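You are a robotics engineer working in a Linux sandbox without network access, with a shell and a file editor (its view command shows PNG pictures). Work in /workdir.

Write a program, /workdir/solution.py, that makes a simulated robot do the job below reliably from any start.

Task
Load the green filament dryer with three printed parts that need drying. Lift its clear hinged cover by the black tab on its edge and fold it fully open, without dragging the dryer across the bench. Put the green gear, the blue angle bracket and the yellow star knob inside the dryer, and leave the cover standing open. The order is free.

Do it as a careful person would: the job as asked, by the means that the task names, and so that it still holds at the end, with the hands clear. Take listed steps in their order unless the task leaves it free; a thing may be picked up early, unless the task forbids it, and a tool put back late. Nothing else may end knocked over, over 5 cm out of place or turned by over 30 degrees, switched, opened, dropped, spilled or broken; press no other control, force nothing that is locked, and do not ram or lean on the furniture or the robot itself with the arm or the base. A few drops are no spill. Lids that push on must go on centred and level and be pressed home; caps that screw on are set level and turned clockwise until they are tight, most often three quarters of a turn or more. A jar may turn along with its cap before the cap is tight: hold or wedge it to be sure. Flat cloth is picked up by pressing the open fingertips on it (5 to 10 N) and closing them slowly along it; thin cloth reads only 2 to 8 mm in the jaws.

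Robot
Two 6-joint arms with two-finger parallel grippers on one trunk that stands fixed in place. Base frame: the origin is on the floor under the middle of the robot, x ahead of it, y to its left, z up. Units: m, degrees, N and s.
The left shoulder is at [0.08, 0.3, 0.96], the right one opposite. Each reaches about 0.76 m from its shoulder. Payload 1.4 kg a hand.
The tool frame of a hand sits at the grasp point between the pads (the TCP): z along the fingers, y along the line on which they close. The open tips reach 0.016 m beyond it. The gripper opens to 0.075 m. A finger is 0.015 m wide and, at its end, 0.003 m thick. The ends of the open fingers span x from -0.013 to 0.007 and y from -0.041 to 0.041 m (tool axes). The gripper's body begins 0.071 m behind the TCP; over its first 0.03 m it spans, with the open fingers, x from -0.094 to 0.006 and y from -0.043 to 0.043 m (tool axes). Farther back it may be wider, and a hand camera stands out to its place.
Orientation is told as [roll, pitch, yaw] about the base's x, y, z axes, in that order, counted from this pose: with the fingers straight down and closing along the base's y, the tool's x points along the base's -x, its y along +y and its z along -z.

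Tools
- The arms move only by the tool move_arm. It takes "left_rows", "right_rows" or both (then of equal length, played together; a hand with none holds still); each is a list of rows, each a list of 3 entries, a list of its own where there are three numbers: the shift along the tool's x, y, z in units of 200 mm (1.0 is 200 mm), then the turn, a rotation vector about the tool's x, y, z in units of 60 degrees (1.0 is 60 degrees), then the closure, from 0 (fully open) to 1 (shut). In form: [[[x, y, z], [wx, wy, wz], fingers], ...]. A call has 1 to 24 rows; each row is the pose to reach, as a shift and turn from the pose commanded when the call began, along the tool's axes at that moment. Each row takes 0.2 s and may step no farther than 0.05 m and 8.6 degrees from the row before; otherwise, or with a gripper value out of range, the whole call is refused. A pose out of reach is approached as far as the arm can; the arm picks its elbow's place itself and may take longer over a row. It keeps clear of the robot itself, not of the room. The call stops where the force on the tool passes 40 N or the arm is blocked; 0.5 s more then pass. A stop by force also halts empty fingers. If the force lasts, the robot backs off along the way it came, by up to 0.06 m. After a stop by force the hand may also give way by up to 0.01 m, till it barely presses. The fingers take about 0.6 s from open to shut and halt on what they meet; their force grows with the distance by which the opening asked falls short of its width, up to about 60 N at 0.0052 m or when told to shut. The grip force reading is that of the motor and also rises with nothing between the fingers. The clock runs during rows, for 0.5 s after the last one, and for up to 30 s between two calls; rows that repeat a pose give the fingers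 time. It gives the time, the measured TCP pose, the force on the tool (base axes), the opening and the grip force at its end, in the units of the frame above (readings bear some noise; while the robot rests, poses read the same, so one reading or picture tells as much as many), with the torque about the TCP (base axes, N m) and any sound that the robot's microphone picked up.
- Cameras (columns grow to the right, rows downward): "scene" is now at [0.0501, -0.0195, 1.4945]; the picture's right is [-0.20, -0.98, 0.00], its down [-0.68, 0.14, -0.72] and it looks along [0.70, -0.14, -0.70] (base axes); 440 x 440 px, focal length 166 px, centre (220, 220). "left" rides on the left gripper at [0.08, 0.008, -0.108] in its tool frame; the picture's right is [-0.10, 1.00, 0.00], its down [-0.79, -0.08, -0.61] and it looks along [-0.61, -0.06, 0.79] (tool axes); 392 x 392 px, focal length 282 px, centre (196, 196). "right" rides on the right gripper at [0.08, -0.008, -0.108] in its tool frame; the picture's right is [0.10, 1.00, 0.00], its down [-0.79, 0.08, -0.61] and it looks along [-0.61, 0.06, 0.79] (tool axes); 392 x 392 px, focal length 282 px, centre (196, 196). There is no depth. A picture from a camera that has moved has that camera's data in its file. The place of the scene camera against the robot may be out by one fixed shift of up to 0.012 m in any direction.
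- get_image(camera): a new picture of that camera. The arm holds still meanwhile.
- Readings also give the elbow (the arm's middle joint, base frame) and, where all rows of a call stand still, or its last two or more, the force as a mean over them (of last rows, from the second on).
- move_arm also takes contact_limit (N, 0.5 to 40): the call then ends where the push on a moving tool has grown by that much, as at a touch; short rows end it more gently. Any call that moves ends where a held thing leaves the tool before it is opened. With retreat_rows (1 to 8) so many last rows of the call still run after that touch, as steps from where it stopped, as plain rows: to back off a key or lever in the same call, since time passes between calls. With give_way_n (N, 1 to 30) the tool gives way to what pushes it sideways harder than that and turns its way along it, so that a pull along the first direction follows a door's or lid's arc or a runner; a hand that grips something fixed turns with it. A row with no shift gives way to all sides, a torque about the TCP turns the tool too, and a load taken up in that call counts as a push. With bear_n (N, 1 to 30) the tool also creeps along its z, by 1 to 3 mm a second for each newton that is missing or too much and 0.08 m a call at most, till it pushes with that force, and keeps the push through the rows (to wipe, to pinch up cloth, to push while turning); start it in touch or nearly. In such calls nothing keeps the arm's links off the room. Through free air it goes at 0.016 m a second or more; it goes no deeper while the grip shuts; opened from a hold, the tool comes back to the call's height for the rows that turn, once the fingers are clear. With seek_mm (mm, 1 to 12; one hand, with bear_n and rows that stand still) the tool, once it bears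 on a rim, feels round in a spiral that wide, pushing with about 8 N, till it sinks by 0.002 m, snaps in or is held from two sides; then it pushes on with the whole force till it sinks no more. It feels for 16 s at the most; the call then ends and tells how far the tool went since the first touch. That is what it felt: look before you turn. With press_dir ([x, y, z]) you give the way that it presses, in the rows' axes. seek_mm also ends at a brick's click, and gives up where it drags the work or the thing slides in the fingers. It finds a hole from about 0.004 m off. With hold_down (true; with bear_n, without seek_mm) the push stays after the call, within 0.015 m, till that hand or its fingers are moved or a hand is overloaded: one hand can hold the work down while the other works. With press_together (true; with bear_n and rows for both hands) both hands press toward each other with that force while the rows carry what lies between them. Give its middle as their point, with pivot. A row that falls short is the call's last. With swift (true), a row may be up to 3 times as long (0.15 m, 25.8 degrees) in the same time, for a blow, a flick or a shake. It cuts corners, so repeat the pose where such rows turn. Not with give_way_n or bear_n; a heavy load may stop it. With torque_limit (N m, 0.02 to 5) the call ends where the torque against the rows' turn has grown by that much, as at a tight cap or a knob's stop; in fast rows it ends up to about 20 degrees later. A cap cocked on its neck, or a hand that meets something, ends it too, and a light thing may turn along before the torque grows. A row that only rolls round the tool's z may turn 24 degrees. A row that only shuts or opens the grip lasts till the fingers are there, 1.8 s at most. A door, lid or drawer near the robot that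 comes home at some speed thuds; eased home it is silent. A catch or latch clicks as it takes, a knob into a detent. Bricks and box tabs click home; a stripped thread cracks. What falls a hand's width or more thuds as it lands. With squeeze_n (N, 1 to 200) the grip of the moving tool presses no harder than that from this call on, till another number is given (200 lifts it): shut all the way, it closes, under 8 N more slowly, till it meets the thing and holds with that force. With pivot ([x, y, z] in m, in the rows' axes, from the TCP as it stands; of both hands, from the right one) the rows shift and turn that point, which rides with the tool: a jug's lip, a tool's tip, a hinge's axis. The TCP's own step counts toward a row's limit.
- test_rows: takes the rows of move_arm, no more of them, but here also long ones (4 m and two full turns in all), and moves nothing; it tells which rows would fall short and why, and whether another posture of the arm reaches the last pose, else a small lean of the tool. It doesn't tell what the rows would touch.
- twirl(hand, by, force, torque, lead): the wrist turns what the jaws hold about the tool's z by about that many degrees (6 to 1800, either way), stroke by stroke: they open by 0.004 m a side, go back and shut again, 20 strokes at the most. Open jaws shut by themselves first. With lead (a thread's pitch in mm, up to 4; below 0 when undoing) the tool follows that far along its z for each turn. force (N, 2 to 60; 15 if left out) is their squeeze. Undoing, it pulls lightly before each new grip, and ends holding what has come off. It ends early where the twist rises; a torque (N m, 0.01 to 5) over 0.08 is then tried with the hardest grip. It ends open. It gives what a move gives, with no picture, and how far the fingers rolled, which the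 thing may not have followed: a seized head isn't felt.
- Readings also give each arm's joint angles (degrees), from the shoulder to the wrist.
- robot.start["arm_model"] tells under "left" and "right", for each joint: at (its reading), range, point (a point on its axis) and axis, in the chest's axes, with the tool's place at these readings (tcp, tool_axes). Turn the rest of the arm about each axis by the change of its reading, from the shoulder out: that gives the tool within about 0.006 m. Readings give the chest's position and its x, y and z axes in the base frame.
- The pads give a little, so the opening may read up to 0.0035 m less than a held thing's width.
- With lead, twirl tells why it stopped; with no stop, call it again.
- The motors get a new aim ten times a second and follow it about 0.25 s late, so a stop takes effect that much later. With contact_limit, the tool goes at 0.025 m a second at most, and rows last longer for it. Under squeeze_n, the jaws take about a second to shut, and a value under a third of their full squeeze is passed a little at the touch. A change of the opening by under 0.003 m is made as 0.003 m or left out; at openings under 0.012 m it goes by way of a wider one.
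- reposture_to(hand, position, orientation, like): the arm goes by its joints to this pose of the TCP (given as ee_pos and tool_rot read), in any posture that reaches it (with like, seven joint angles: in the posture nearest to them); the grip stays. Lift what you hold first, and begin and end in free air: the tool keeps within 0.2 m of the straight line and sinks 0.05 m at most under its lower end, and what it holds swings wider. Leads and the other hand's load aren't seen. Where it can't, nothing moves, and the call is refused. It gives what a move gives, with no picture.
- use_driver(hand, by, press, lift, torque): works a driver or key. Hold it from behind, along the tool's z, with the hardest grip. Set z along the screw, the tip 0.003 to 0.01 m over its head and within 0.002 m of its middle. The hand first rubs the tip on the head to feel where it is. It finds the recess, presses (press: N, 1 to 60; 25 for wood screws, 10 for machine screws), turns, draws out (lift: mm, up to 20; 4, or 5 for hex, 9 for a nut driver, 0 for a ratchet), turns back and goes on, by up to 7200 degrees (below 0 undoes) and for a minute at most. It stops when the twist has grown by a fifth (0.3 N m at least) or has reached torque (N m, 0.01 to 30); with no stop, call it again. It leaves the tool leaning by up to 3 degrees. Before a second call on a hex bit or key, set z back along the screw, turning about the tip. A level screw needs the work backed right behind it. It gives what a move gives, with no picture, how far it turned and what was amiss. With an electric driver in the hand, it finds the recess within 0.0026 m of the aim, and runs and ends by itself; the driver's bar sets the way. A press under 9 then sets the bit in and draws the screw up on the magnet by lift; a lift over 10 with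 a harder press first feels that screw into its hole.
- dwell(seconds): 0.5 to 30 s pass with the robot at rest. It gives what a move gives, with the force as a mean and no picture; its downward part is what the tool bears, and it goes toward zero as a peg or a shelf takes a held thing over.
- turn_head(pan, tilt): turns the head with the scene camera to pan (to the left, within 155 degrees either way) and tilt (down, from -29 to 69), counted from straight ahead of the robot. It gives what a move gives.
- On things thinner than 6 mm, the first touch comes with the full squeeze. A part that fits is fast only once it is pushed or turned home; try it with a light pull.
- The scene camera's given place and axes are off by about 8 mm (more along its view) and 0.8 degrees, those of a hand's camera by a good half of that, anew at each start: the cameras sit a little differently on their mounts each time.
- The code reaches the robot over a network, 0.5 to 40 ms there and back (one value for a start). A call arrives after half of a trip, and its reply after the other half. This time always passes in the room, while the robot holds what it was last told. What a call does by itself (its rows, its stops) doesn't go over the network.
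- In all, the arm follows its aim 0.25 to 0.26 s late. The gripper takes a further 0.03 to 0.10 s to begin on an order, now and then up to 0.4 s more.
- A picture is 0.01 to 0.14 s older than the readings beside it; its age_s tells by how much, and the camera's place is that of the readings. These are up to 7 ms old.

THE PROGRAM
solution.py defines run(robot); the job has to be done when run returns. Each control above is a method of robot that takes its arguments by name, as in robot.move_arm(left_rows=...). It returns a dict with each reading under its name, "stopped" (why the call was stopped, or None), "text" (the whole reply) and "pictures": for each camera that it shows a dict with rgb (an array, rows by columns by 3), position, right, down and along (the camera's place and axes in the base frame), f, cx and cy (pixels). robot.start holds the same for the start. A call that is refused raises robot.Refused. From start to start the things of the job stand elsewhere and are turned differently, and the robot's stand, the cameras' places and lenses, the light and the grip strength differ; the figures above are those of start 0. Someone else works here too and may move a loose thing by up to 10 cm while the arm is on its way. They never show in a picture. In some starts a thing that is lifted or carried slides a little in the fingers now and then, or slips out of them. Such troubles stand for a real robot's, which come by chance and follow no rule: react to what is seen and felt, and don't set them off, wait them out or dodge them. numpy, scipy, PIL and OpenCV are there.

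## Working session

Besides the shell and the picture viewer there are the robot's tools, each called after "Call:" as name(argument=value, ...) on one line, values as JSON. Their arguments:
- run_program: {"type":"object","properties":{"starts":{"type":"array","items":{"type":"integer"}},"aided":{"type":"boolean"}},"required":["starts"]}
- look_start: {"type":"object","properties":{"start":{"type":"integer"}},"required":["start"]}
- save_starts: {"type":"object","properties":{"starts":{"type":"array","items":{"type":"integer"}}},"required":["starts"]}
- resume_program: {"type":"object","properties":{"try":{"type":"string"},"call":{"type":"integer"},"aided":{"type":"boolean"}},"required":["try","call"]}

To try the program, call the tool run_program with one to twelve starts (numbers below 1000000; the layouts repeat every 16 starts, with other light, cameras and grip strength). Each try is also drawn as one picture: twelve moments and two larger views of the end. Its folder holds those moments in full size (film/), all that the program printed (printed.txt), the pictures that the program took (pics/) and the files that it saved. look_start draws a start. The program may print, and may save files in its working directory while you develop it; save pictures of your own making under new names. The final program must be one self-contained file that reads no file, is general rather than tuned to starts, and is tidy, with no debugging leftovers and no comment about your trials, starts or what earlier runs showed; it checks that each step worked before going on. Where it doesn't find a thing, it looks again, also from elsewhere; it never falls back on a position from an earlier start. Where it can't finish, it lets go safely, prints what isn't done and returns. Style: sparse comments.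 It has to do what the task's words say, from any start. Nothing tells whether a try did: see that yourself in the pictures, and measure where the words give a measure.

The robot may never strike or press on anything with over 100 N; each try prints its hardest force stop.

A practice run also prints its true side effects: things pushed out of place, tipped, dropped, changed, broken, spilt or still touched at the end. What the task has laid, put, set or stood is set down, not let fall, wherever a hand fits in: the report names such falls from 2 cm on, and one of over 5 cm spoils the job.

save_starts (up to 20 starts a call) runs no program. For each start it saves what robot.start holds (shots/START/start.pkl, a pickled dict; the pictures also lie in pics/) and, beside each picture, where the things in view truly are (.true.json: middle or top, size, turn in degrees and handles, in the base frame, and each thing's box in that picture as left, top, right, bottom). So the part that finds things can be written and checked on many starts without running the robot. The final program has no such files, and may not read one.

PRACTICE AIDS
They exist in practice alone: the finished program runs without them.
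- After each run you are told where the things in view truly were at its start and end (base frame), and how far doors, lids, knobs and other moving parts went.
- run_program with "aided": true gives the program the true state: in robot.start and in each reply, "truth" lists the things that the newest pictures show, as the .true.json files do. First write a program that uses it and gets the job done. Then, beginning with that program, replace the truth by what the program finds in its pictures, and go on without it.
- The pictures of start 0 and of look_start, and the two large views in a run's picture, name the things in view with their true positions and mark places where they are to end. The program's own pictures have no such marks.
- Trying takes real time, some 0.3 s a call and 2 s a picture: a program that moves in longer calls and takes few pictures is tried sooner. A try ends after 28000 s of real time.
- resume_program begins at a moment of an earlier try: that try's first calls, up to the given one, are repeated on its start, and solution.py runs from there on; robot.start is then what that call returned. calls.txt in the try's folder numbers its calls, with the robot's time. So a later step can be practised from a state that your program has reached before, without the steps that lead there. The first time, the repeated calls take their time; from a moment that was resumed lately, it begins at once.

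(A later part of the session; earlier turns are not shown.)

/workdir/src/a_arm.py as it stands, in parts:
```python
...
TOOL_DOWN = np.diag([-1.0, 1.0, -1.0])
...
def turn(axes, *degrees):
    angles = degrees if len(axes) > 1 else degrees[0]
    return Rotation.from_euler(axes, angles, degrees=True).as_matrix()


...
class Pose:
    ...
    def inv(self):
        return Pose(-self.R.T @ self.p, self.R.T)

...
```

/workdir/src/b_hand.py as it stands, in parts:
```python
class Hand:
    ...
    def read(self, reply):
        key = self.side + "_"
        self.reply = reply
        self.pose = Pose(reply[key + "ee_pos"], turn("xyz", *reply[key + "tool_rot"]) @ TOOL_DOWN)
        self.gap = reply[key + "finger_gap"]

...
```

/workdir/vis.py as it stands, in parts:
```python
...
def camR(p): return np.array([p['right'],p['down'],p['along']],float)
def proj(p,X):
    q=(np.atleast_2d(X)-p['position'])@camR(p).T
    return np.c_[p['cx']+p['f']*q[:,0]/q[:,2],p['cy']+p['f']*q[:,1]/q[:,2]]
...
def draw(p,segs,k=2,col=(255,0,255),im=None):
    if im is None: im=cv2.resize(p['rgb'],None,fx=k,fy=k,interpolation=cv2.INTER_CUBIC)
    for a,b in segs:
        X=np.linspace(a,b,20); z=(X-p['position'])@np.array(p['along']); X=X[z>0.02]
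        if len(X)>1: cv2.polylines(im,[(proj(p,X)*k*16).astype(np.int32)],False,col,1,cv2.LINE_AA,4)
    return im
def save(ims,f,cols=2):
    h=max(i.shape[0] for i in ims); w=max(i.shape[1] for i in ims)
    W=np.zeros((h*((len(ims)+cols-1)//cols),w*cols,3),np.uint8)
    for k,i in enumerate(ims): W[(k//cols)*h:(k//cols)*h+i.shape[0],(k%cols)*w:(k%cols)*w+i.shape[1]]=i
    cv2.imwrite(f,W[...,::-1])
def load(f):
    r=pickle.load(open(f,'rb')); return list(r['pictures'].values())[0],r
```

View /workdir/pics/m.png

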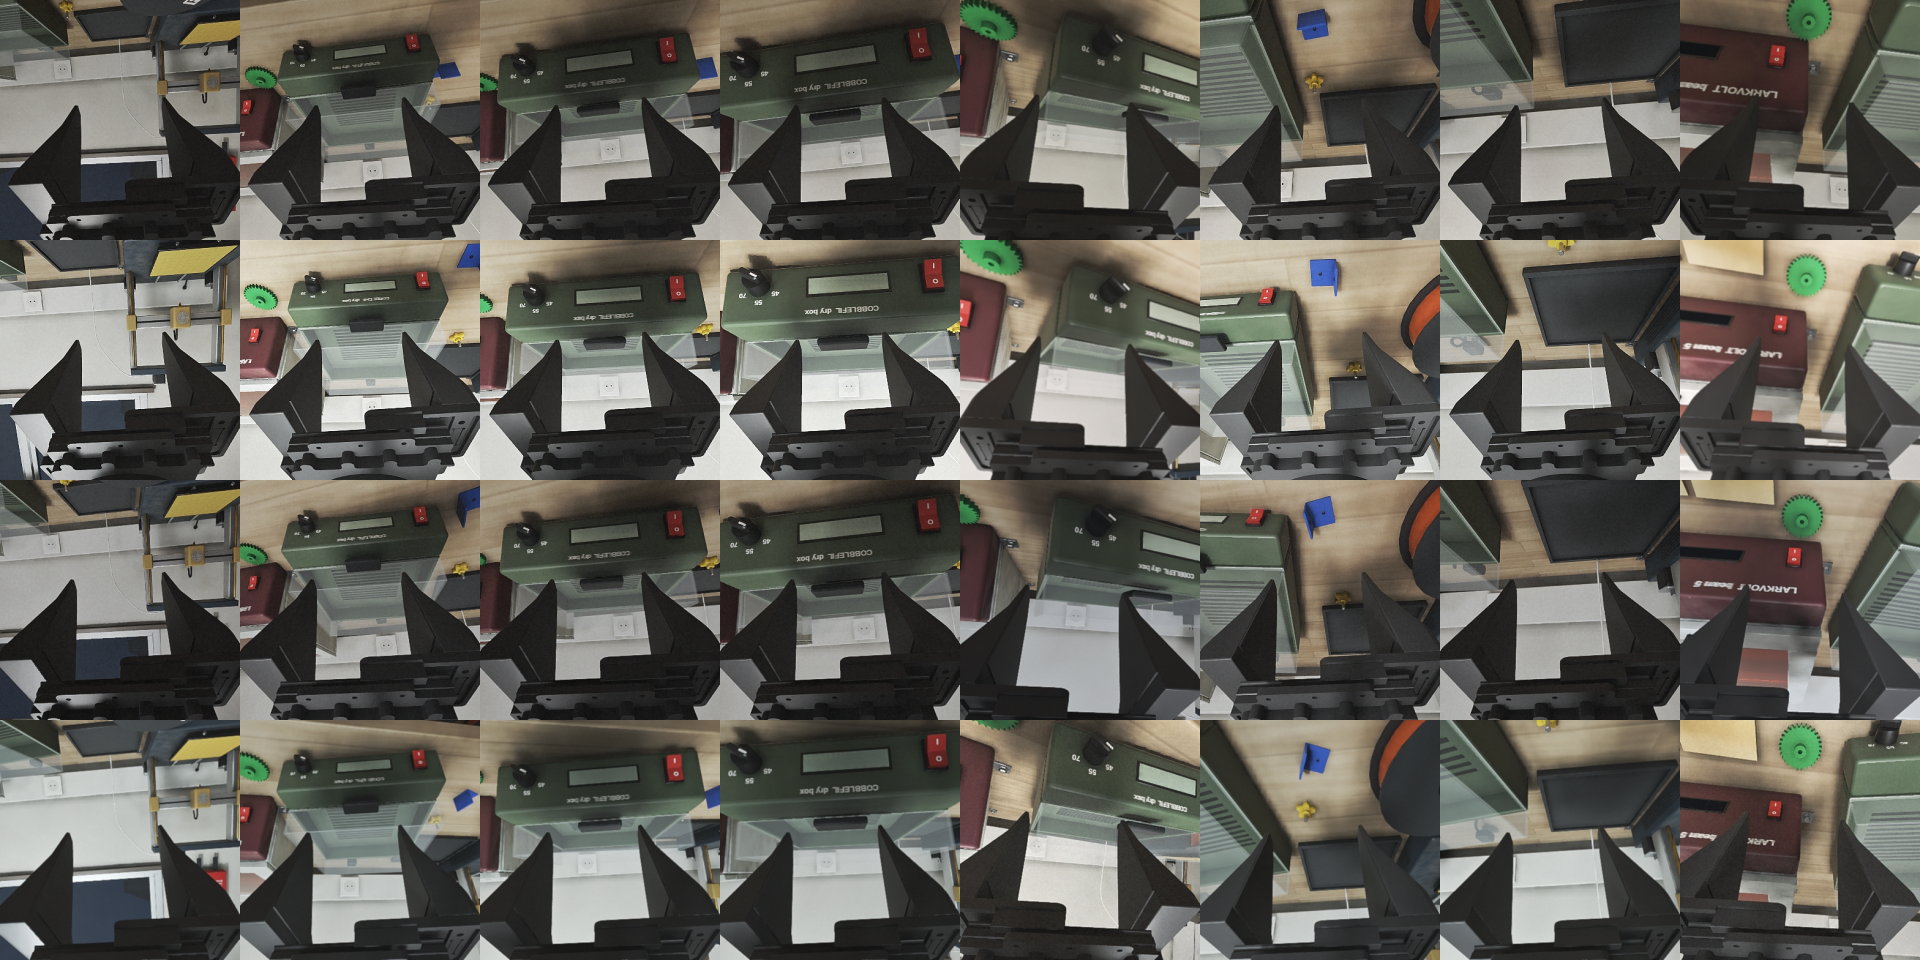

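```bash
cd /workdir && ls && cat src/a_arm.py src/b_hand.py
```

```text
dev.py
e1.py
e2.py
e3.py
e4.py
e5.py
ex.py
kin.py
lib0.py
mont.py
pics
reach.py
runs
shape.py
shots
solution.py
src
start0
stiff.py
tab.py
vis.py
"""Open the filament dryer by its tab and put the gear, the bracket and the knob in."""
import cv2
import numpy as np
from scipy.spatial.transform import Rotation

UP = np.array([0.0, 0.0, 1.0])
TOOL_DOWN = np.diag([-1.0, 1.0, -1.0])
JOINT_SPRING = np.array([80.0, 80.0, 80.0, 10.0, 10.0, 10.0])  # N m per radian


class Failed(Exception):
    pass


def vec(*values):
    return np.array(values, float)


def turn(axes, *degrees):
    angles = degrees if len(axes) > 1 else degrees[0]
    return Rotation.from_euler(axes, angles, degrees=True).as_matrix()


def rotvec(R):
    return Rotation.from_matrix(R).as_rotvec()


def spin(w):
    return Rotation.from_rotvec(w).as_matrix()


def wrap(degrees, period=360.0):
    return (degrees + period / 2) % period - period / 2


def aim(yaw, lean, side=0.0):
    """Tool axes: fingers down, tipped away from the camera by lean, heading yaw."""
    return turn("xyz", side, -lean, yaw) @ TOOL_DOWN


class Pose:
    def __init__(self, p, R=None):
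        self.p = np.array(p, float)
        self.R = np.eye(3) if R is None else R

    def __matmul__(self, other):
        return Pose(self.p + self.R @ other.p, self.R @ other.R)

    def __call__(self, points):
        return np.asarray(points, float) @ self.R.T + self.p

    def inv(self):
        return Pose(-self.R.T @ self.p, self.R.T)

    def shifted(self, d):
        return Pose(self.p + d, self.R)

    def yaw(self):
        return np.degrees(np.arctan2(self.R[1, 0], self.R[0, 0]))

    def gap_to(self, other):
        return np.linalg.norm(other.p - self.p), np.degrees(np.linalg.norm(rotvec(self.R.T @ other.R)))


def holding(point, place, R):
    """The tool pose with axes R that puts the tool's point at place."""
    return Pose(place - R @ point, R)


def line(a, b, step=0.03, angle=7.0):
    d, w = a.gap_to(b)
    n = int(max(1, np.ceil(d / step), np.ceil(w / angle)))
    axis = rotvec(a.R.T @ b.R)
    return [Pose(a.p + (b.p - a.p) * k / n, a.R @ spin(axis * k / n)) for k in range(1, n + 1)]


class Chain:
    """An arm as heading, three pitches, a side swing and a roll (degrees)."""

    def __init__(self, model, chest):
        at, limit = np.array(model["at"]), np.array(model["range"])
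        point, axis = np.array(model["point"]), np.array(model["axis"])
        self.base = np.array(chest) + vec(point[0, 0], point[0, 1], point[1, 2])
        self.out = np.linalg.norm((point[1] - point[0])[:2])
        wrist = point[5] + axis[5] * ((point[6] - point[5]) @ axis[5])
        links = np.diff([point[1], point[3], point[4], wrist], axis=0)
        self.length = np.linalg.norm(links, axis=1)
        self.tcp = np.array(model["tool_axes"]) @ (model["tcp"] - wrist) * vec(1, 0, 1)
        bend = np.degrees(np.arccos(links[0] @ links[1] / self.length[0] / self.length[1]))
        self.low = vec(-140, limit[1, 0], 0, limit[4, 0] + at[3] - bend, -85, -108)
        self.high = vec(140, limit[1, 1], limit[3, 1] - at[3] + bend, limit[4, 1] + at[3] - bend, 85, 108)

    def joints(self, pose):
        w = pose.p - pose.R @ self.tcp - self.base
        heading = np.degrees(np.arctan2(w[1], w[0]))
        M = turn("z", -heading) @ pose.R @ TOOL_DOWN
        pitch = np.pi + np.arctan2(M[0, 2], M[2, 2])
        swing, roll = np.arcsin(np.clip(-M[1, 2], -1, 1)), np.arctan2(M[1, 0], M[1, 1])
        a, b, c = self.length
        r, z = np.hypot(w[0], w[1]) - self.out - c * np.sin(pitch), w[2] - c * np.cos(pitch)
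        cos = (r * r + z * z - a * a - b * b) / (2 * a * b)
        if abs(cos) > 1:
            return None
        elbow = np.arccos(cos)
        shoulder = np.arctan2(r, z) - np.arctan2(b * np.sin(elbow), a + b * np.cos(elbow))
        return vec(heading, *np.degrees([shoulder, elbow, pitch - shoulder - elbow, swing, roll]))

    def slack(self, pose):
        """Degrees left to the nearest joint limit; a nearly straight elbow counts as one."""
        q = self.joints(pose)
        return -90.0 if q is None else min((q - self.low - vec(0, 0, 12, 0, 0, 0)).min(), (self.high - q).min())

    def frames(self, q):
        Z = turn("z", q[0])
        pitch = np.radians(np.cumsum(q[1:4]))
        links = self.length[:, None] * np.c_[np.sin(pitch), 0 * pitch, np.cos(pitch)]
        points = self.base + np.cumsum(np.r_[[[0, 0, 0], [self.out, 0, 0]], links], axis=0) @ Z.T
        link = Z @ turn("y", q[1:4].sum() - 180)
        R = link @ turn("x", q[4]) @ turn("z", q[5]) @ TOOL_DOWN
        axes = np.array([UP, Z[:, 1], Z[:, 1], Z[:, 1], link[:, 0], -R[:, 2]])
        return Pose(points[4] + R @ self.tcp, R), points[[0, 1, 2, 3, 4, 4]], axes

    def pose(self, q):
        return self.frames(q)[0]

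    def jacobian(self, q, point):
        pose, points, axes = self.frames(q)
        return np.cross(axes, pose(point) - points).T

    def loaded(self, pose, point, force):
        """The aim at which the springy joints exert force at the tool's point, held at pose."""
        q = self.joints(pose)
        return self.pose(q + np.degrees(self.jacobian(q, point).T @ force / JOINT_SPRING))

    def sweep(self, a, b, step=0.035, angle=7.5):
        """Poses from a to b with all joints turning evenly."""
        qa, qb = self.joints(a), self.joints(b)
        if qa is None or qb is None:
            return line(a, b, step, angle)
        fine = [self.pose(q) for q in np.linspace(qa, qb, 7)]
        d, w = np.max([u.gap_to(v) for u, v in zip(fine, fine[1:])], axis=0) * 6
        n = int(max(1, np.ceil(d / step), np.ceil(w / angle)))
        return [self.pose(q) for q in np.linspace(qa, qb, n + 1)[1:]]


class Hand:
    def __init__(self, robot, side):
        self.robot, self.side = robot, side
        self.sign = 1 if side == "left" else -1
        self.chain = Chain(robot.start["arm_model"][side], robot.start["chest position"])
        self.closure = 0.0
        self.read(robot.start)
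        self.aim = self.pose

    def read(self, reply):
        key = self.side + "_"
        self.reply = reply
        self.pose = Pose(reply[key + "ee_pos"], turn("xyz", *reply[key + "tool_rot"]) @ TOOL_DOWN)
        self.gap = reply[key + "finger_gap"]

    def rows(self, poses):
        back = self.aim.inv()
        steps = [back @ pose for pose in poses]
        return [[(s.p / 0.2).tolist(), (np.degrees(rotvec(s.R)) / 60).tolist(), float(self.closure)] for s in steps]

    def follow(self, poses, **options):
        """Play the poses; False if the arm was stopped or fell short."""
        for k in range(0, len(poses), 24):
            part = poses[k:k + 24]
            self.read(self.robot.move_arm(**{self.side + "_rows": self.rows(part)}, **options))
            self.aim = part[-1]
            trace(self)
            if self.reply["stopped"] or any("out of reach" in key for key in self.reply):
                self.aim = self.pose
                return False
        return True

    def straight(self, goal, step=0.03, **options):
        return self.follow(line(self.aim, goal, step), **options)

    def swing(self, goal, **options):
        return self.follow(self.chain.sweep(self.aim, goal), **options)

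    def fingers(self, gap, **options):
        self.closure = float(np.clip(1 - gap / 0.075, 0, 1))
        return self.follow([self.aim] * 2, **options)
```

```bash
cd /workdir && cat dev.py vis.py mont.py ex.py && cat e5.py && nproc && free -g && python3 -c "import cv2, scipy, numpy; print(cv2.__version__, scipy.__version__, numpy.__version__)"
```

```text
import pickle
np.set_printoptions(precision=4,suppress=True,linewidth=200)
LOG=[]
VERBOSE=True
def trace(h):
    r=h.reply
    LOG.append((h.side,h.aim.p,h.aim.R,{k:v for k,v in r.items() if k not in('pictures','text')}))
    pickle.dump(LOG,open('log.pkl','wb'))
    oor=[v for k,v in r.items() if 'out of reach' in k]
    if VERBOSE: print(' ',h.side[0],r['clock'],h.aim.p.round(3),'e',((h.pose.p-h.aim.p)*1000).round(1),np.degrees(rotvec(h.pose.R@h.aim.R.T)).round(1),'F',r[h.side+'_wrist_force'],'gap',h.gap,r[h.side+'_grasp_force'],r['stopped'] or '',oor or '',[(k,v) for k,v in r.items() if 'sound' in k or 'hear' in k] or '')
def T(r,n):
    return next((t for t in r.get('truth',[]) if t['name']==n),None)
def snap(h,name,cam=None):
    r=h.robot.get_image(camera=cam or h.side)
    r['state']={k:v for k,v in h.reply.items() if k not in('pictures','truth','text')}; r['side']=h.side
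    pickle.dump(r,open(name+'.pkl','wb'))
    return r
import numpy as np, cv2, pickle, json
np.set_printoptions(precision=4,suppress=True,linewidth=200)
def camR(p): return np.array([p['right'],p['down'],p['along']],float)
def proj(p,X):
    q=(np.atleast_2d(X)-p['position'])@camR(p).T
    return np.c_[p['cx']+p['f']*q[:,0]/q[:,2],p['cy']+p['f']*q[:,1]/q[:,2]]
def box(lo,hi):
    c=np.array([[x,y,z] for x in(lo[0],hi[0]) for y in(lo[1],hi[1]) for z in(lo[2],hi[2])])
    return [(c[a],c[b]) for a in range(8) for b in range(a) if bin(a^b).count('1')==1]
def draw(p,segs,k=2,col=(255,0,255),im=None):
    if im is None: im=cv2.resize(p['rgb'],None,fx=k,fy=k,interpolation=cv2.INTER_CUBIC)
    for a,b in segs:
        X=np.linspace(a,b,20); z=(X-p['position'])@np.array(p['along']); X=X[z>0.02]
        if len(X)>1: cv2.polylines(im,[(proj(p,X)*k*16).astype(np.int32)],False,col,1,cv2.LINE_AA,4)
    return im
def save(ims,f,cols=2):
    h=max(i.shape[0] for i in ims); w=max(i.shape[1] for i in ims)
    W=np.zeros((h*((len(ims)+cols-1)//cols),w*cols,3),np.uint8)
    for k,i in enumerate(ims): W[(k//cols)*h:(k//cols)*h+i.shape[0],(k%cols)*w:(k%cols)*w+i.shape[1]]=i
    cv2.imwrite(f,W[...,::-1])
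def load(f):
    r=pickle.load(open(f,'rb')); return list(r['pictures'].values())[0],r
import sys
from PIL import Image, ImageDraw
def mont(files,out,cols=4,size=None):
    ims=[Image.open(f).convert('RGB') for f in files]
    s=size or max(i.size[0] for i in ims)
    W=Image.new('RGB',(cols*s,((len(ims)+cols-1)//cols)*s))
    for k,(im,f) in enumerate(zip(ims,files)):
        im=im.resize((s,int(s*im.size[1]/im.size[0])),Image.BICUBIC); ImageDraw.Draw(im).text((2,2),'/'.join(f.split('/')[-3:])[-34:],fill=(255,0,255))
        W.paste(im,((k%cols)*s,(k//cols)*s))
    W.save(out)
if __name__=='__main__':
    mont(sys.argv[4:],sys.argv[1],int(sys.argv[2]),int(sys.argv[3]))
import sys
open('/workdir/solution.py','w').write(''.join(open(f).read() for f in sys.argv[1:]))
def run(robot):
    global VERBOSE
    VERBOSE=False
    L,Rr=Hand(robot,'left'),Hand(robot,'right')
    for h in (L,Rr):
        print(h.chain.joints(h.pose),h.chain.length,h.chain.tcp,h.chain.low,h.chain.high)
        h.straight(h.aim.shifted(vec(0,0,0.11)))
        h.swing(Pose([0.27,h.sign*0.36,1.12],aim(0,60))); snap(h,h.side+'_wall')
        h.swing(Pose([0.20,h.sign*0.52,1.05],aim(h.sign*45,25)))
    r=snap(L,'scene','scene')
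    lid=T(r,'filament dryer lid'); piv=np.array(lid['pivot']); hd=np.array(lid['handles'][0])
    yaw=np.degrees(np.arctan2(piv[1]-hd[1],piv[0]-hd[0])); D=Pose(piv,turn('z',yaw))@Pose([-0.306,0,-0.071])
    for h in (L,Rr):
        h.swing(Pose([0.27,h.sign*0.30,1.08],aim(0,35)))
        for k,(p,y,l) in enumerate([((-0.06,0,0.19),0,25),((-0.05,0,0.125),0,40),((-0.01,0,0.105),0,40),((-0.02,h.sign*0.105,0.11),-h.sign*15,45),((0.05,h.sign*0.2,0.17),0,15)]):
            g=D@Pose(p,aim(y,l))
            if h.chain.slack(g)<0: print('skip',h.side,k); continue
            h.swing(g); snap(h,f'{h.side}_d{k}')
        for n in (['plastic bracket','yellow knob'] if h is L else ['plastic gear']):
            t=T(r,n)
            for lean in (10,20,30,40):
                g=Pose(vec(*t['centre'][:2],1.01),aim(0,lean))
                if h.chain.slack(g)>2: break
            h.swing(g); snap(h,h.side+'_'+n.split()[1])
        h.swing(Pose([0.27,h.sign*0.30,1.08],aim(0,35)))
        h.swing(Pose([0.20,h.sign*0.52,1.05],aim(h.sign*45,25)))
2
               total        used        free      shared  buff/cache   available
Mem:               3           0           3           0           0           3
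Swap:              0           0           0
4.12.0 1.16.1 2.3.5
```

View /workdir/start0/pics/000_scene.png

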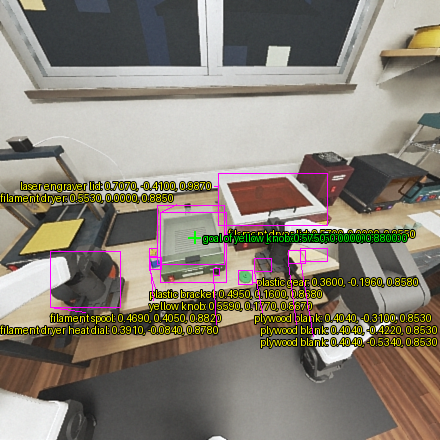

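```bash
cd /workdir && ls runs runs/009_start0 && cat > m1.py <<'E'
from vis import *
import sys
ims=[]
for s in (0,4,7,13):
    p,r=load(f'runs/009_start{s}/scene.pkl'); 
    c=proj(p,[[0.52,0.0,0.88]])[0]; h=int(p['f']*0.62)
    x0,y0=int(max(0,c[0]-h)),int(max(0,c[1]-h*0.6))
    im=p['rgb'][y0:int(c[1]+h*.6),x0:int(c[0]+h)]
    k=760/im.shape[1]
    ims.append(cv2.resize(im,None,fx=k,fy=k,interpolation=cv2.INTER_CUBIC)); print(p['rgb'].shape,p['f'],p['position'])
save(ims,'pics/m.png',2)
print(json.dumps(r['truth'])[:3500])
E
python3 m1.py
```

```text
runs:
002_start1
003_start0
004_start0
005_start0
006_start0
007_start0
008_start0
009_start0
009_start1
009_start10
009_start13
009_start14
009_start3
009_start4
009_start6
009_start7
009_start9

runs/009_start0:
calls.txt
film
film.png
left_bracket.pkl
left_d0.pkl
left_d1.pkl
left_d2.pkl
left_d3.pkl
left_d4.pkl
left_knob.pkl
left_wall.pkl
log.pkl
pics
printed.txt
right_d0.pkl
right_d1.pkl
right_d2.pkl
right_d3.pkl
right_d4.pkl
right_gear.pkl
right_wall.pkl
scene.pkl
solution.py
(440, 440, 3) 165.6 [ 0.0501 -0.0195  1.4945]
(440, 440, 3) 182.6 [ 0.0499 -0.0198  1.4944]
(440, 440, 3) 604.4 [-0.0998  0.5683  1.9912]
(440, 440, 3) 207.2 [0.0505 0.005  1.4923]
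[{"name": "filament dryer lid", "centre": [0.536, 0.058, 0.955], "handles": [[0.398, 0.032, 0.934]], "moves": "turns", "axis": [-0.18, 0.98, 0.0], "pivot": [0.67, 0.083, 0.921], "now": -0.0, "shut_open": [0.0, 98.0]}, {"name": "plastic gear", "centre": [0.412, -0.152, 0.858], "size": [0.056, 0.056, 0.016], "yaw": 167.0, "tilt": 0, "foot_top_z": [0.85, 0.866]}, {"name": "filament dryer well", "top": [0.541, 0.059, 0.88], "size": [0.224, 0.236], "yaw": -79.0}, {"name": "plastic bracket", "centre": [0.453, 0.274, 0.868], "size": [0.036, 0.036, 0.036], "yaw": 160.0, "tilt": 0, "foot_top_z": [0.85, 0.886]}, {"name": "yellow knob", "centre": [0.542, 0.249, 0.867], "size": [0.034, 0.035, 0.035], "yaw": -50.0, "tilt": 0, "foot_top_z": [0.85, 0.885]}, {"name": "filament dryer", "centre": [0.519, 0.055, 0.885], "size": [0.25, 0.305, 0.07], "yaw": -79.0, "tilt": 0, "foot_top_z": [0.85, 0.92]}, {"name": "plywood blank", "centre": [0.404, -0.484, 0.853], "size": [0.1, 0.06, 0.006], "yaw": -93.0, "tilt": 0, "foot_top_z": [0.85, 0.856]}, {"name": "plywood blank", "centre": [0.404, -0.372, 0.853], "size": [0.1, 0.06, 0.006], "yaw": -87.0, "tilt": 0, "foot_top_z": [0.85, 0.856]}, {"name": "laser engraver stop key", "centre": [0.481, -0.47, 0.905], "handles": [[0.479, -0.47, 0.905]], "moves": "slides", "axis": [1.0, 0.0, 0.0], "now": -0.0, "shut_open": [0.0, 0.002]}, {"name": "filament spool", "centre": [0.469, 0.455, 0.882], "size": [0.196, 0.196, 0.064], "yaw": 157.0, "tilt": 0, "foot_top_z": [0.85, 0.914]}, {"name": "laser engraver start key", "centre": [0.481, -0.42, 0.905], "handles": [[0.479, -0.42, 0.905]], "moves": "slides", "axis": [1.0, 0.0, 0.0], "now": -0.0, "shut_open": [0.0, 0.002]}, {"name": "plywood blank", "centre": [0.404, -0.26, 0.853], "size": [0.1, 0.06, 0.006], "yaw":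 -91.0, "tilt": 0, "foot_top_z": [0.85, 0.856]}]
```

View /workdir/pics/m.png

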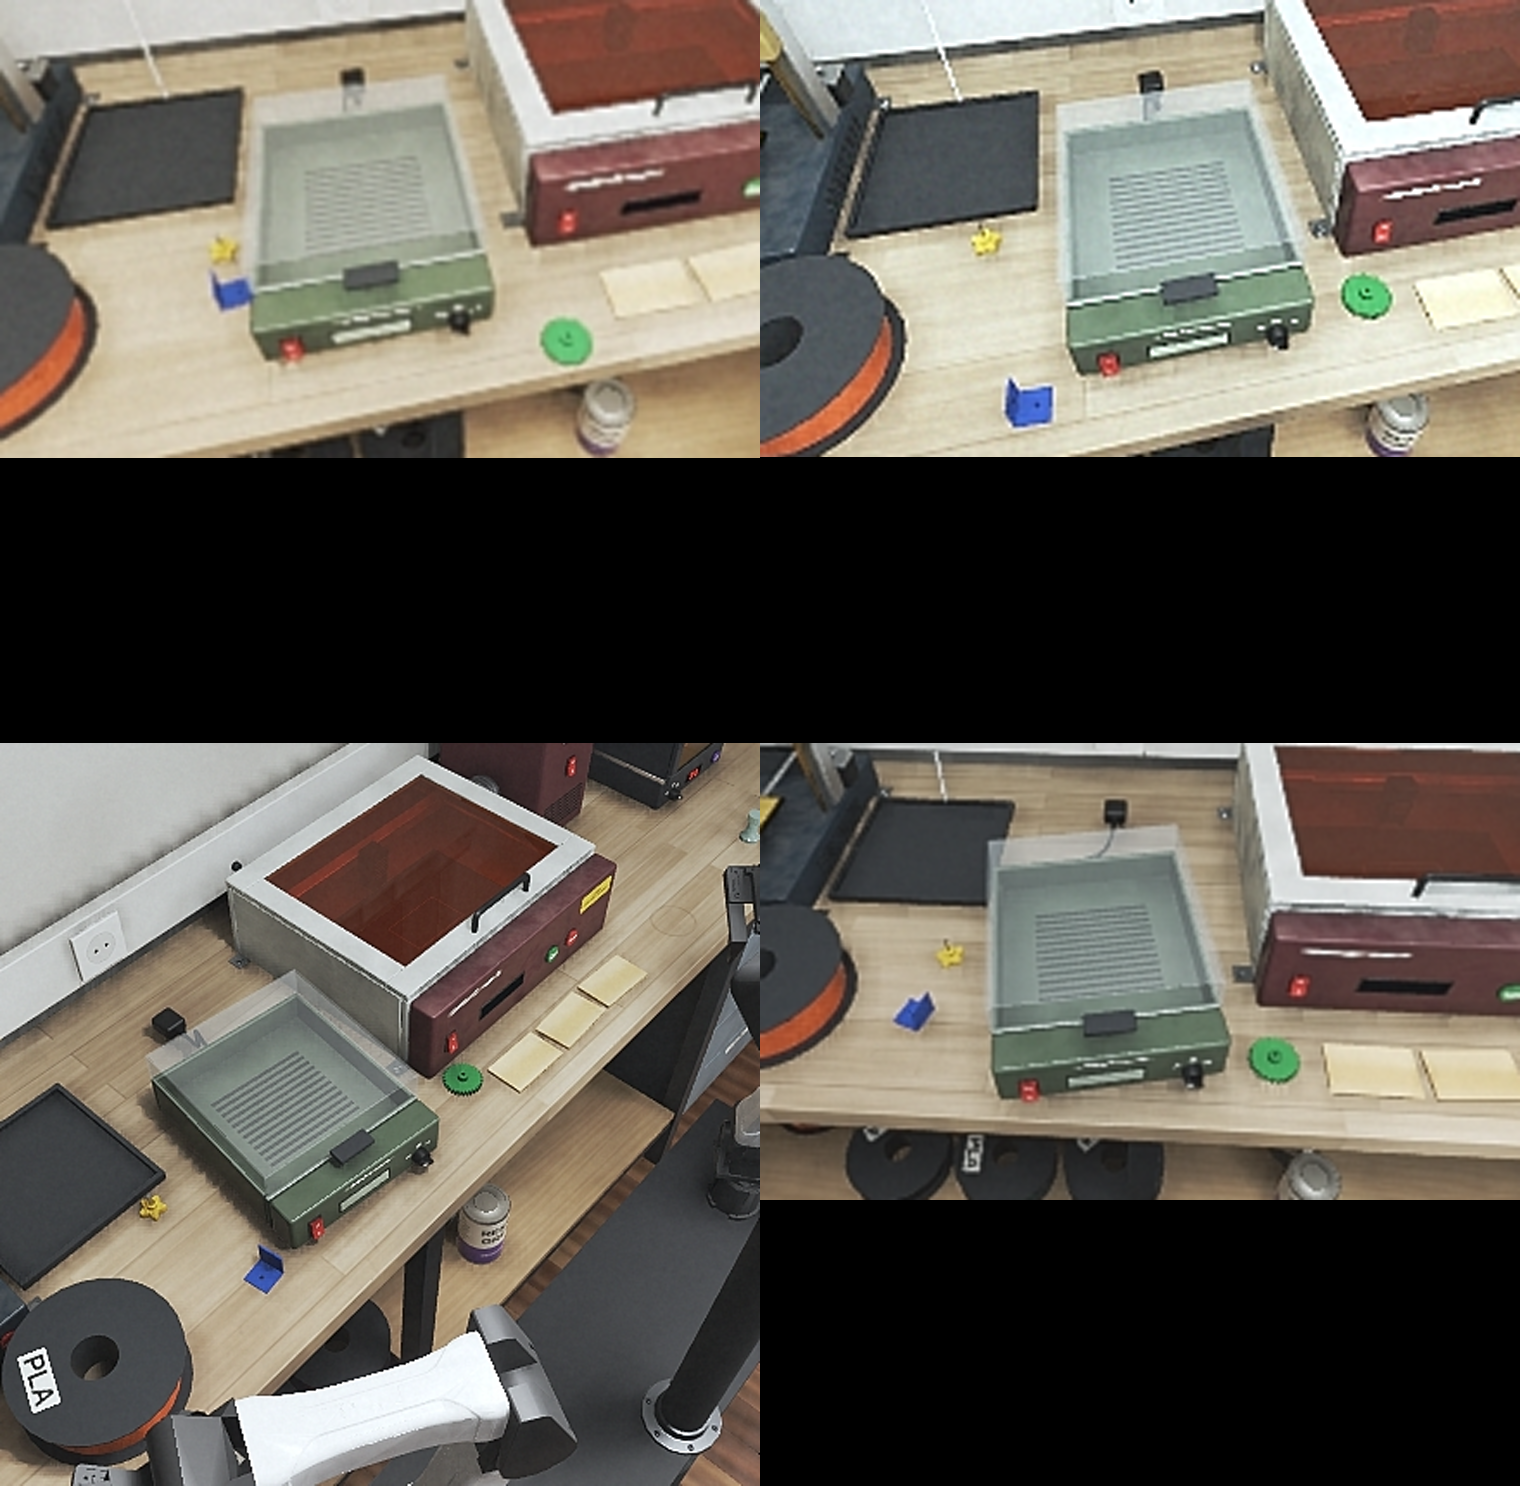

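```bash
cd /workdir && cat > m1.py <<'E'
from vis import *
import sys
ims=[]
for s in (0,4,13):
  for n in ('left_wall','left_d0','left_d1','left_d3'):
    p,r=load(f'runs/009_start{s}/{n}.pkl'); ims.append(p['rgb'][::-1,::-1].copy() if 0 else p['rgb']); print(s,n,p['f'],p['cx'],p['cy'],p['rgb'].shape)
save(ims,'pics/m.png',4)
E
python3 m1.py
```

```text
0 left_wall 281.5 196.0 196.0 (392, 392, 3)
0 left_d0 281.5 196.0 196.0 (392, 392, 3)
0 left_d1 281.5 196.0 196.0 (392, 392, 3)
0 left_d3 281.5 196.0 196.0 (392, 392, 3)
4 left_wall 281.5 196.0 196.0 (392, 392, 3)
4 left_d0 281.5 196.0 196.0 (392, 392, 3)
4 left_d1 281.5 196.0 196.0 (392, 392, 3)
4 left_d3 281.5 196.0 196.0 (392, 392, 3)
13 left_wall 281.5 196.0 196.0 (392, 392, 3)
13 left_d0 281.5 196.0 196.0 (392, 392, 3)
13 left_d1 281.5 196.0 196.0 (392, 392, 3)
13 left_d3 281.5 196.0 196.0 (392, 392, 3)
```

View /workdir/pics/m.png

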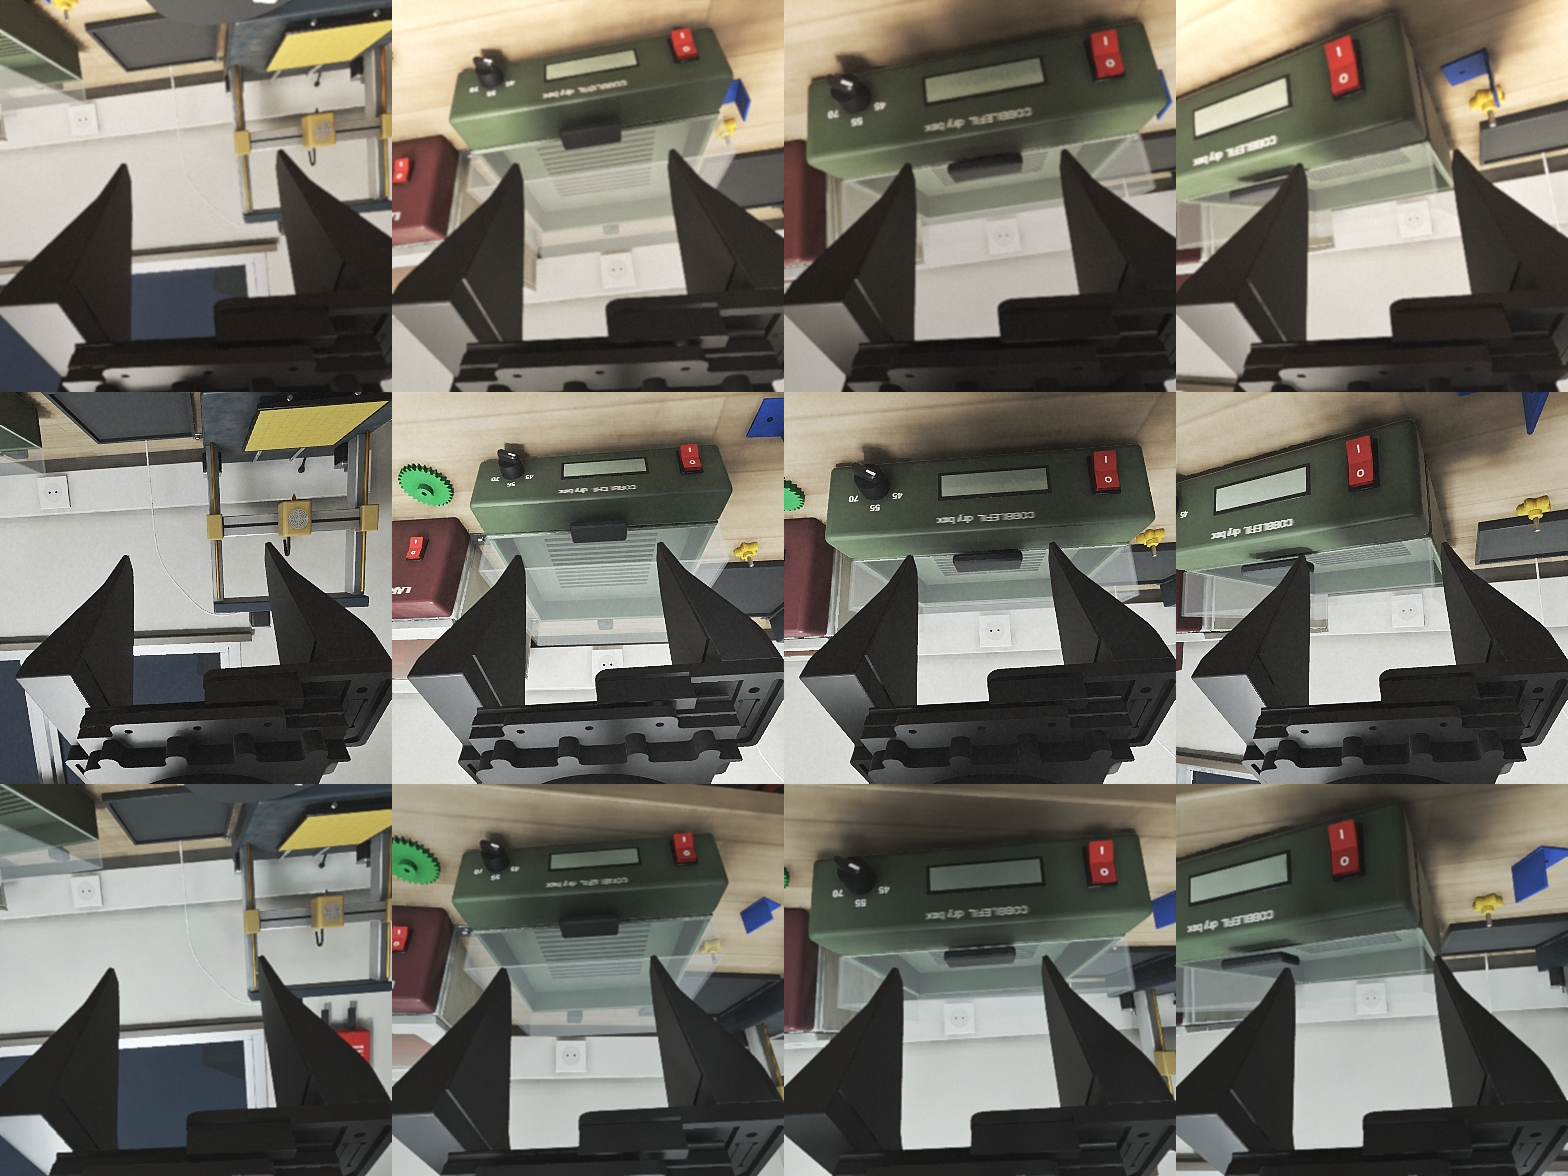

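```bash
cd /workdir && cat > lib.py <<'E'
exec(open('/workdir/src/a_arm.py').read())
from vis import *
import glob
STARTS=(0,1,3,4,6,7,9,10,13,14)
def toolpose(r):
    s=r['state']; k=r['side']+'_'
    return Pose(s[k+'ee_pos'],turn('xyz',*s[k+'tool_rot'])@TOOL_DOWN)
def campose(p): return Pose(p['position'],camR(p).T)
def T(r,n): return next((t for t in r.get('truth',[]) if t['name']==n),None)
def true_dryer(r):
    lid=T(r,'filament dryer lid'); piv=np.array(lid['pivot']); hd=np.array(lid['handles'][0])
    yaw=np.degrees(np.arctan2(piv[1]-hd[1],piv[0]-hd[0])); return Pose(piv,turn('z',yaw))@Pose([-0.306,0,-0.071])
E
cat > m1.py <<'E'
from lib import *
ims=[]
for s in STARTS:
  for side in('left','right'):
    p,r=load(f'runs/009_start{s}/{side}_wall.pkl'); Tl=toolpose(r); M=Tl.inv()@campose(p)
    print(s,side,p['f'],(M.p*1000).round(1),Rotation.from_matrix(M.R).as_euler('xyz',degrees=True).round(1), r['state'][side+'_finger_gap'])
    segs=[]
    for g in(-1,1):
        P=np.array([[6,37.5,-50],[6,37.5,16],[-7,37.5,16],[-26,37.5,-8]])*[1,g,1]/1000
        segs+=list(zip(Tl(P[:-1]),Tl(P[1:])))
    im=draw(p,segs,k=2); ims.append(im[260:560,160:660])
save(ims[:12],'pics/m.png',3)
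E
python3 m1.py
```

```text
0 left 281.5 [  80.2    6.9 -108.2] [-37.8  -0.   95.5] 0.075
0 right 281.5 [  80.6   -7.6 -108.5] [-37.8  -0.1  84.4] 0.075
1 left 281.5 [  79.2    8.6 -107.2] [-37.8   0.1  95.6] 0.075
1 right 281.5 [  79.6   -8.1 -106.9] [-37.8  -0.   84.3] 0.075
3 left 281.5 [  80.3    8.4 -108.7] [-37.7  -0.   95.6] 0.0749
3 right 281.5 [  80.1   -7.3 -107.8] [-37.8   0.1  84.4] 0.0749
4 left 281.5 [  78.6    7.6 -106.6] [-37.7  -0.   95.7] 0.0749
4 right 281.5 [  80.3   -8.5 -107.5] [-37.7   0.   84.5] 0.0749
6 left 281.5 [  79.6    6.1 -107.7] [-37.8   0.   95.6] 0.075
6 right 281.5 [  79.8   -8.2 -107.7] [-37.7  -0.1  84.4] 0.075
7 left 281.5 [  79.7    6.5 -107.7] [-37.8  -0.   95.7] 0.0752
7 right 281.5 [  80.7   -8.4 -108.1] [-37.8  -0.1  84.4] 0.0752
9 left 281.5 [  79.     6.9 -106.7] [-37.7  -0.   95.6] 0.075
9 right 281.5 [  80.5   -9.  -107.6] [-37.7  -0.   84.4] 0.075
10 left 281.5 [  80.4    8.  -108.8] [-37.8  -0.   95.5] 0.0751
10 right 281.5 [  80.1   -6.9 -107.5] [-37.8   0.   84.3] 0.0751
13 left 281.5 [  79.9    8.9 -107.8] [-37.8  -0.1  95.6] 0.075
13 right 281.5 [  79.6   -7.4 -107.2] [-37.9  -0.1  84.4] 0.075
14 left 281.5 [  79.8    6.6 -108.2] [-37.8  -0.   95.5] 0.075
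14 right 281.5 [  80.7   -8.  -108.5] [-37.8   0.   84.3] 0.075
```

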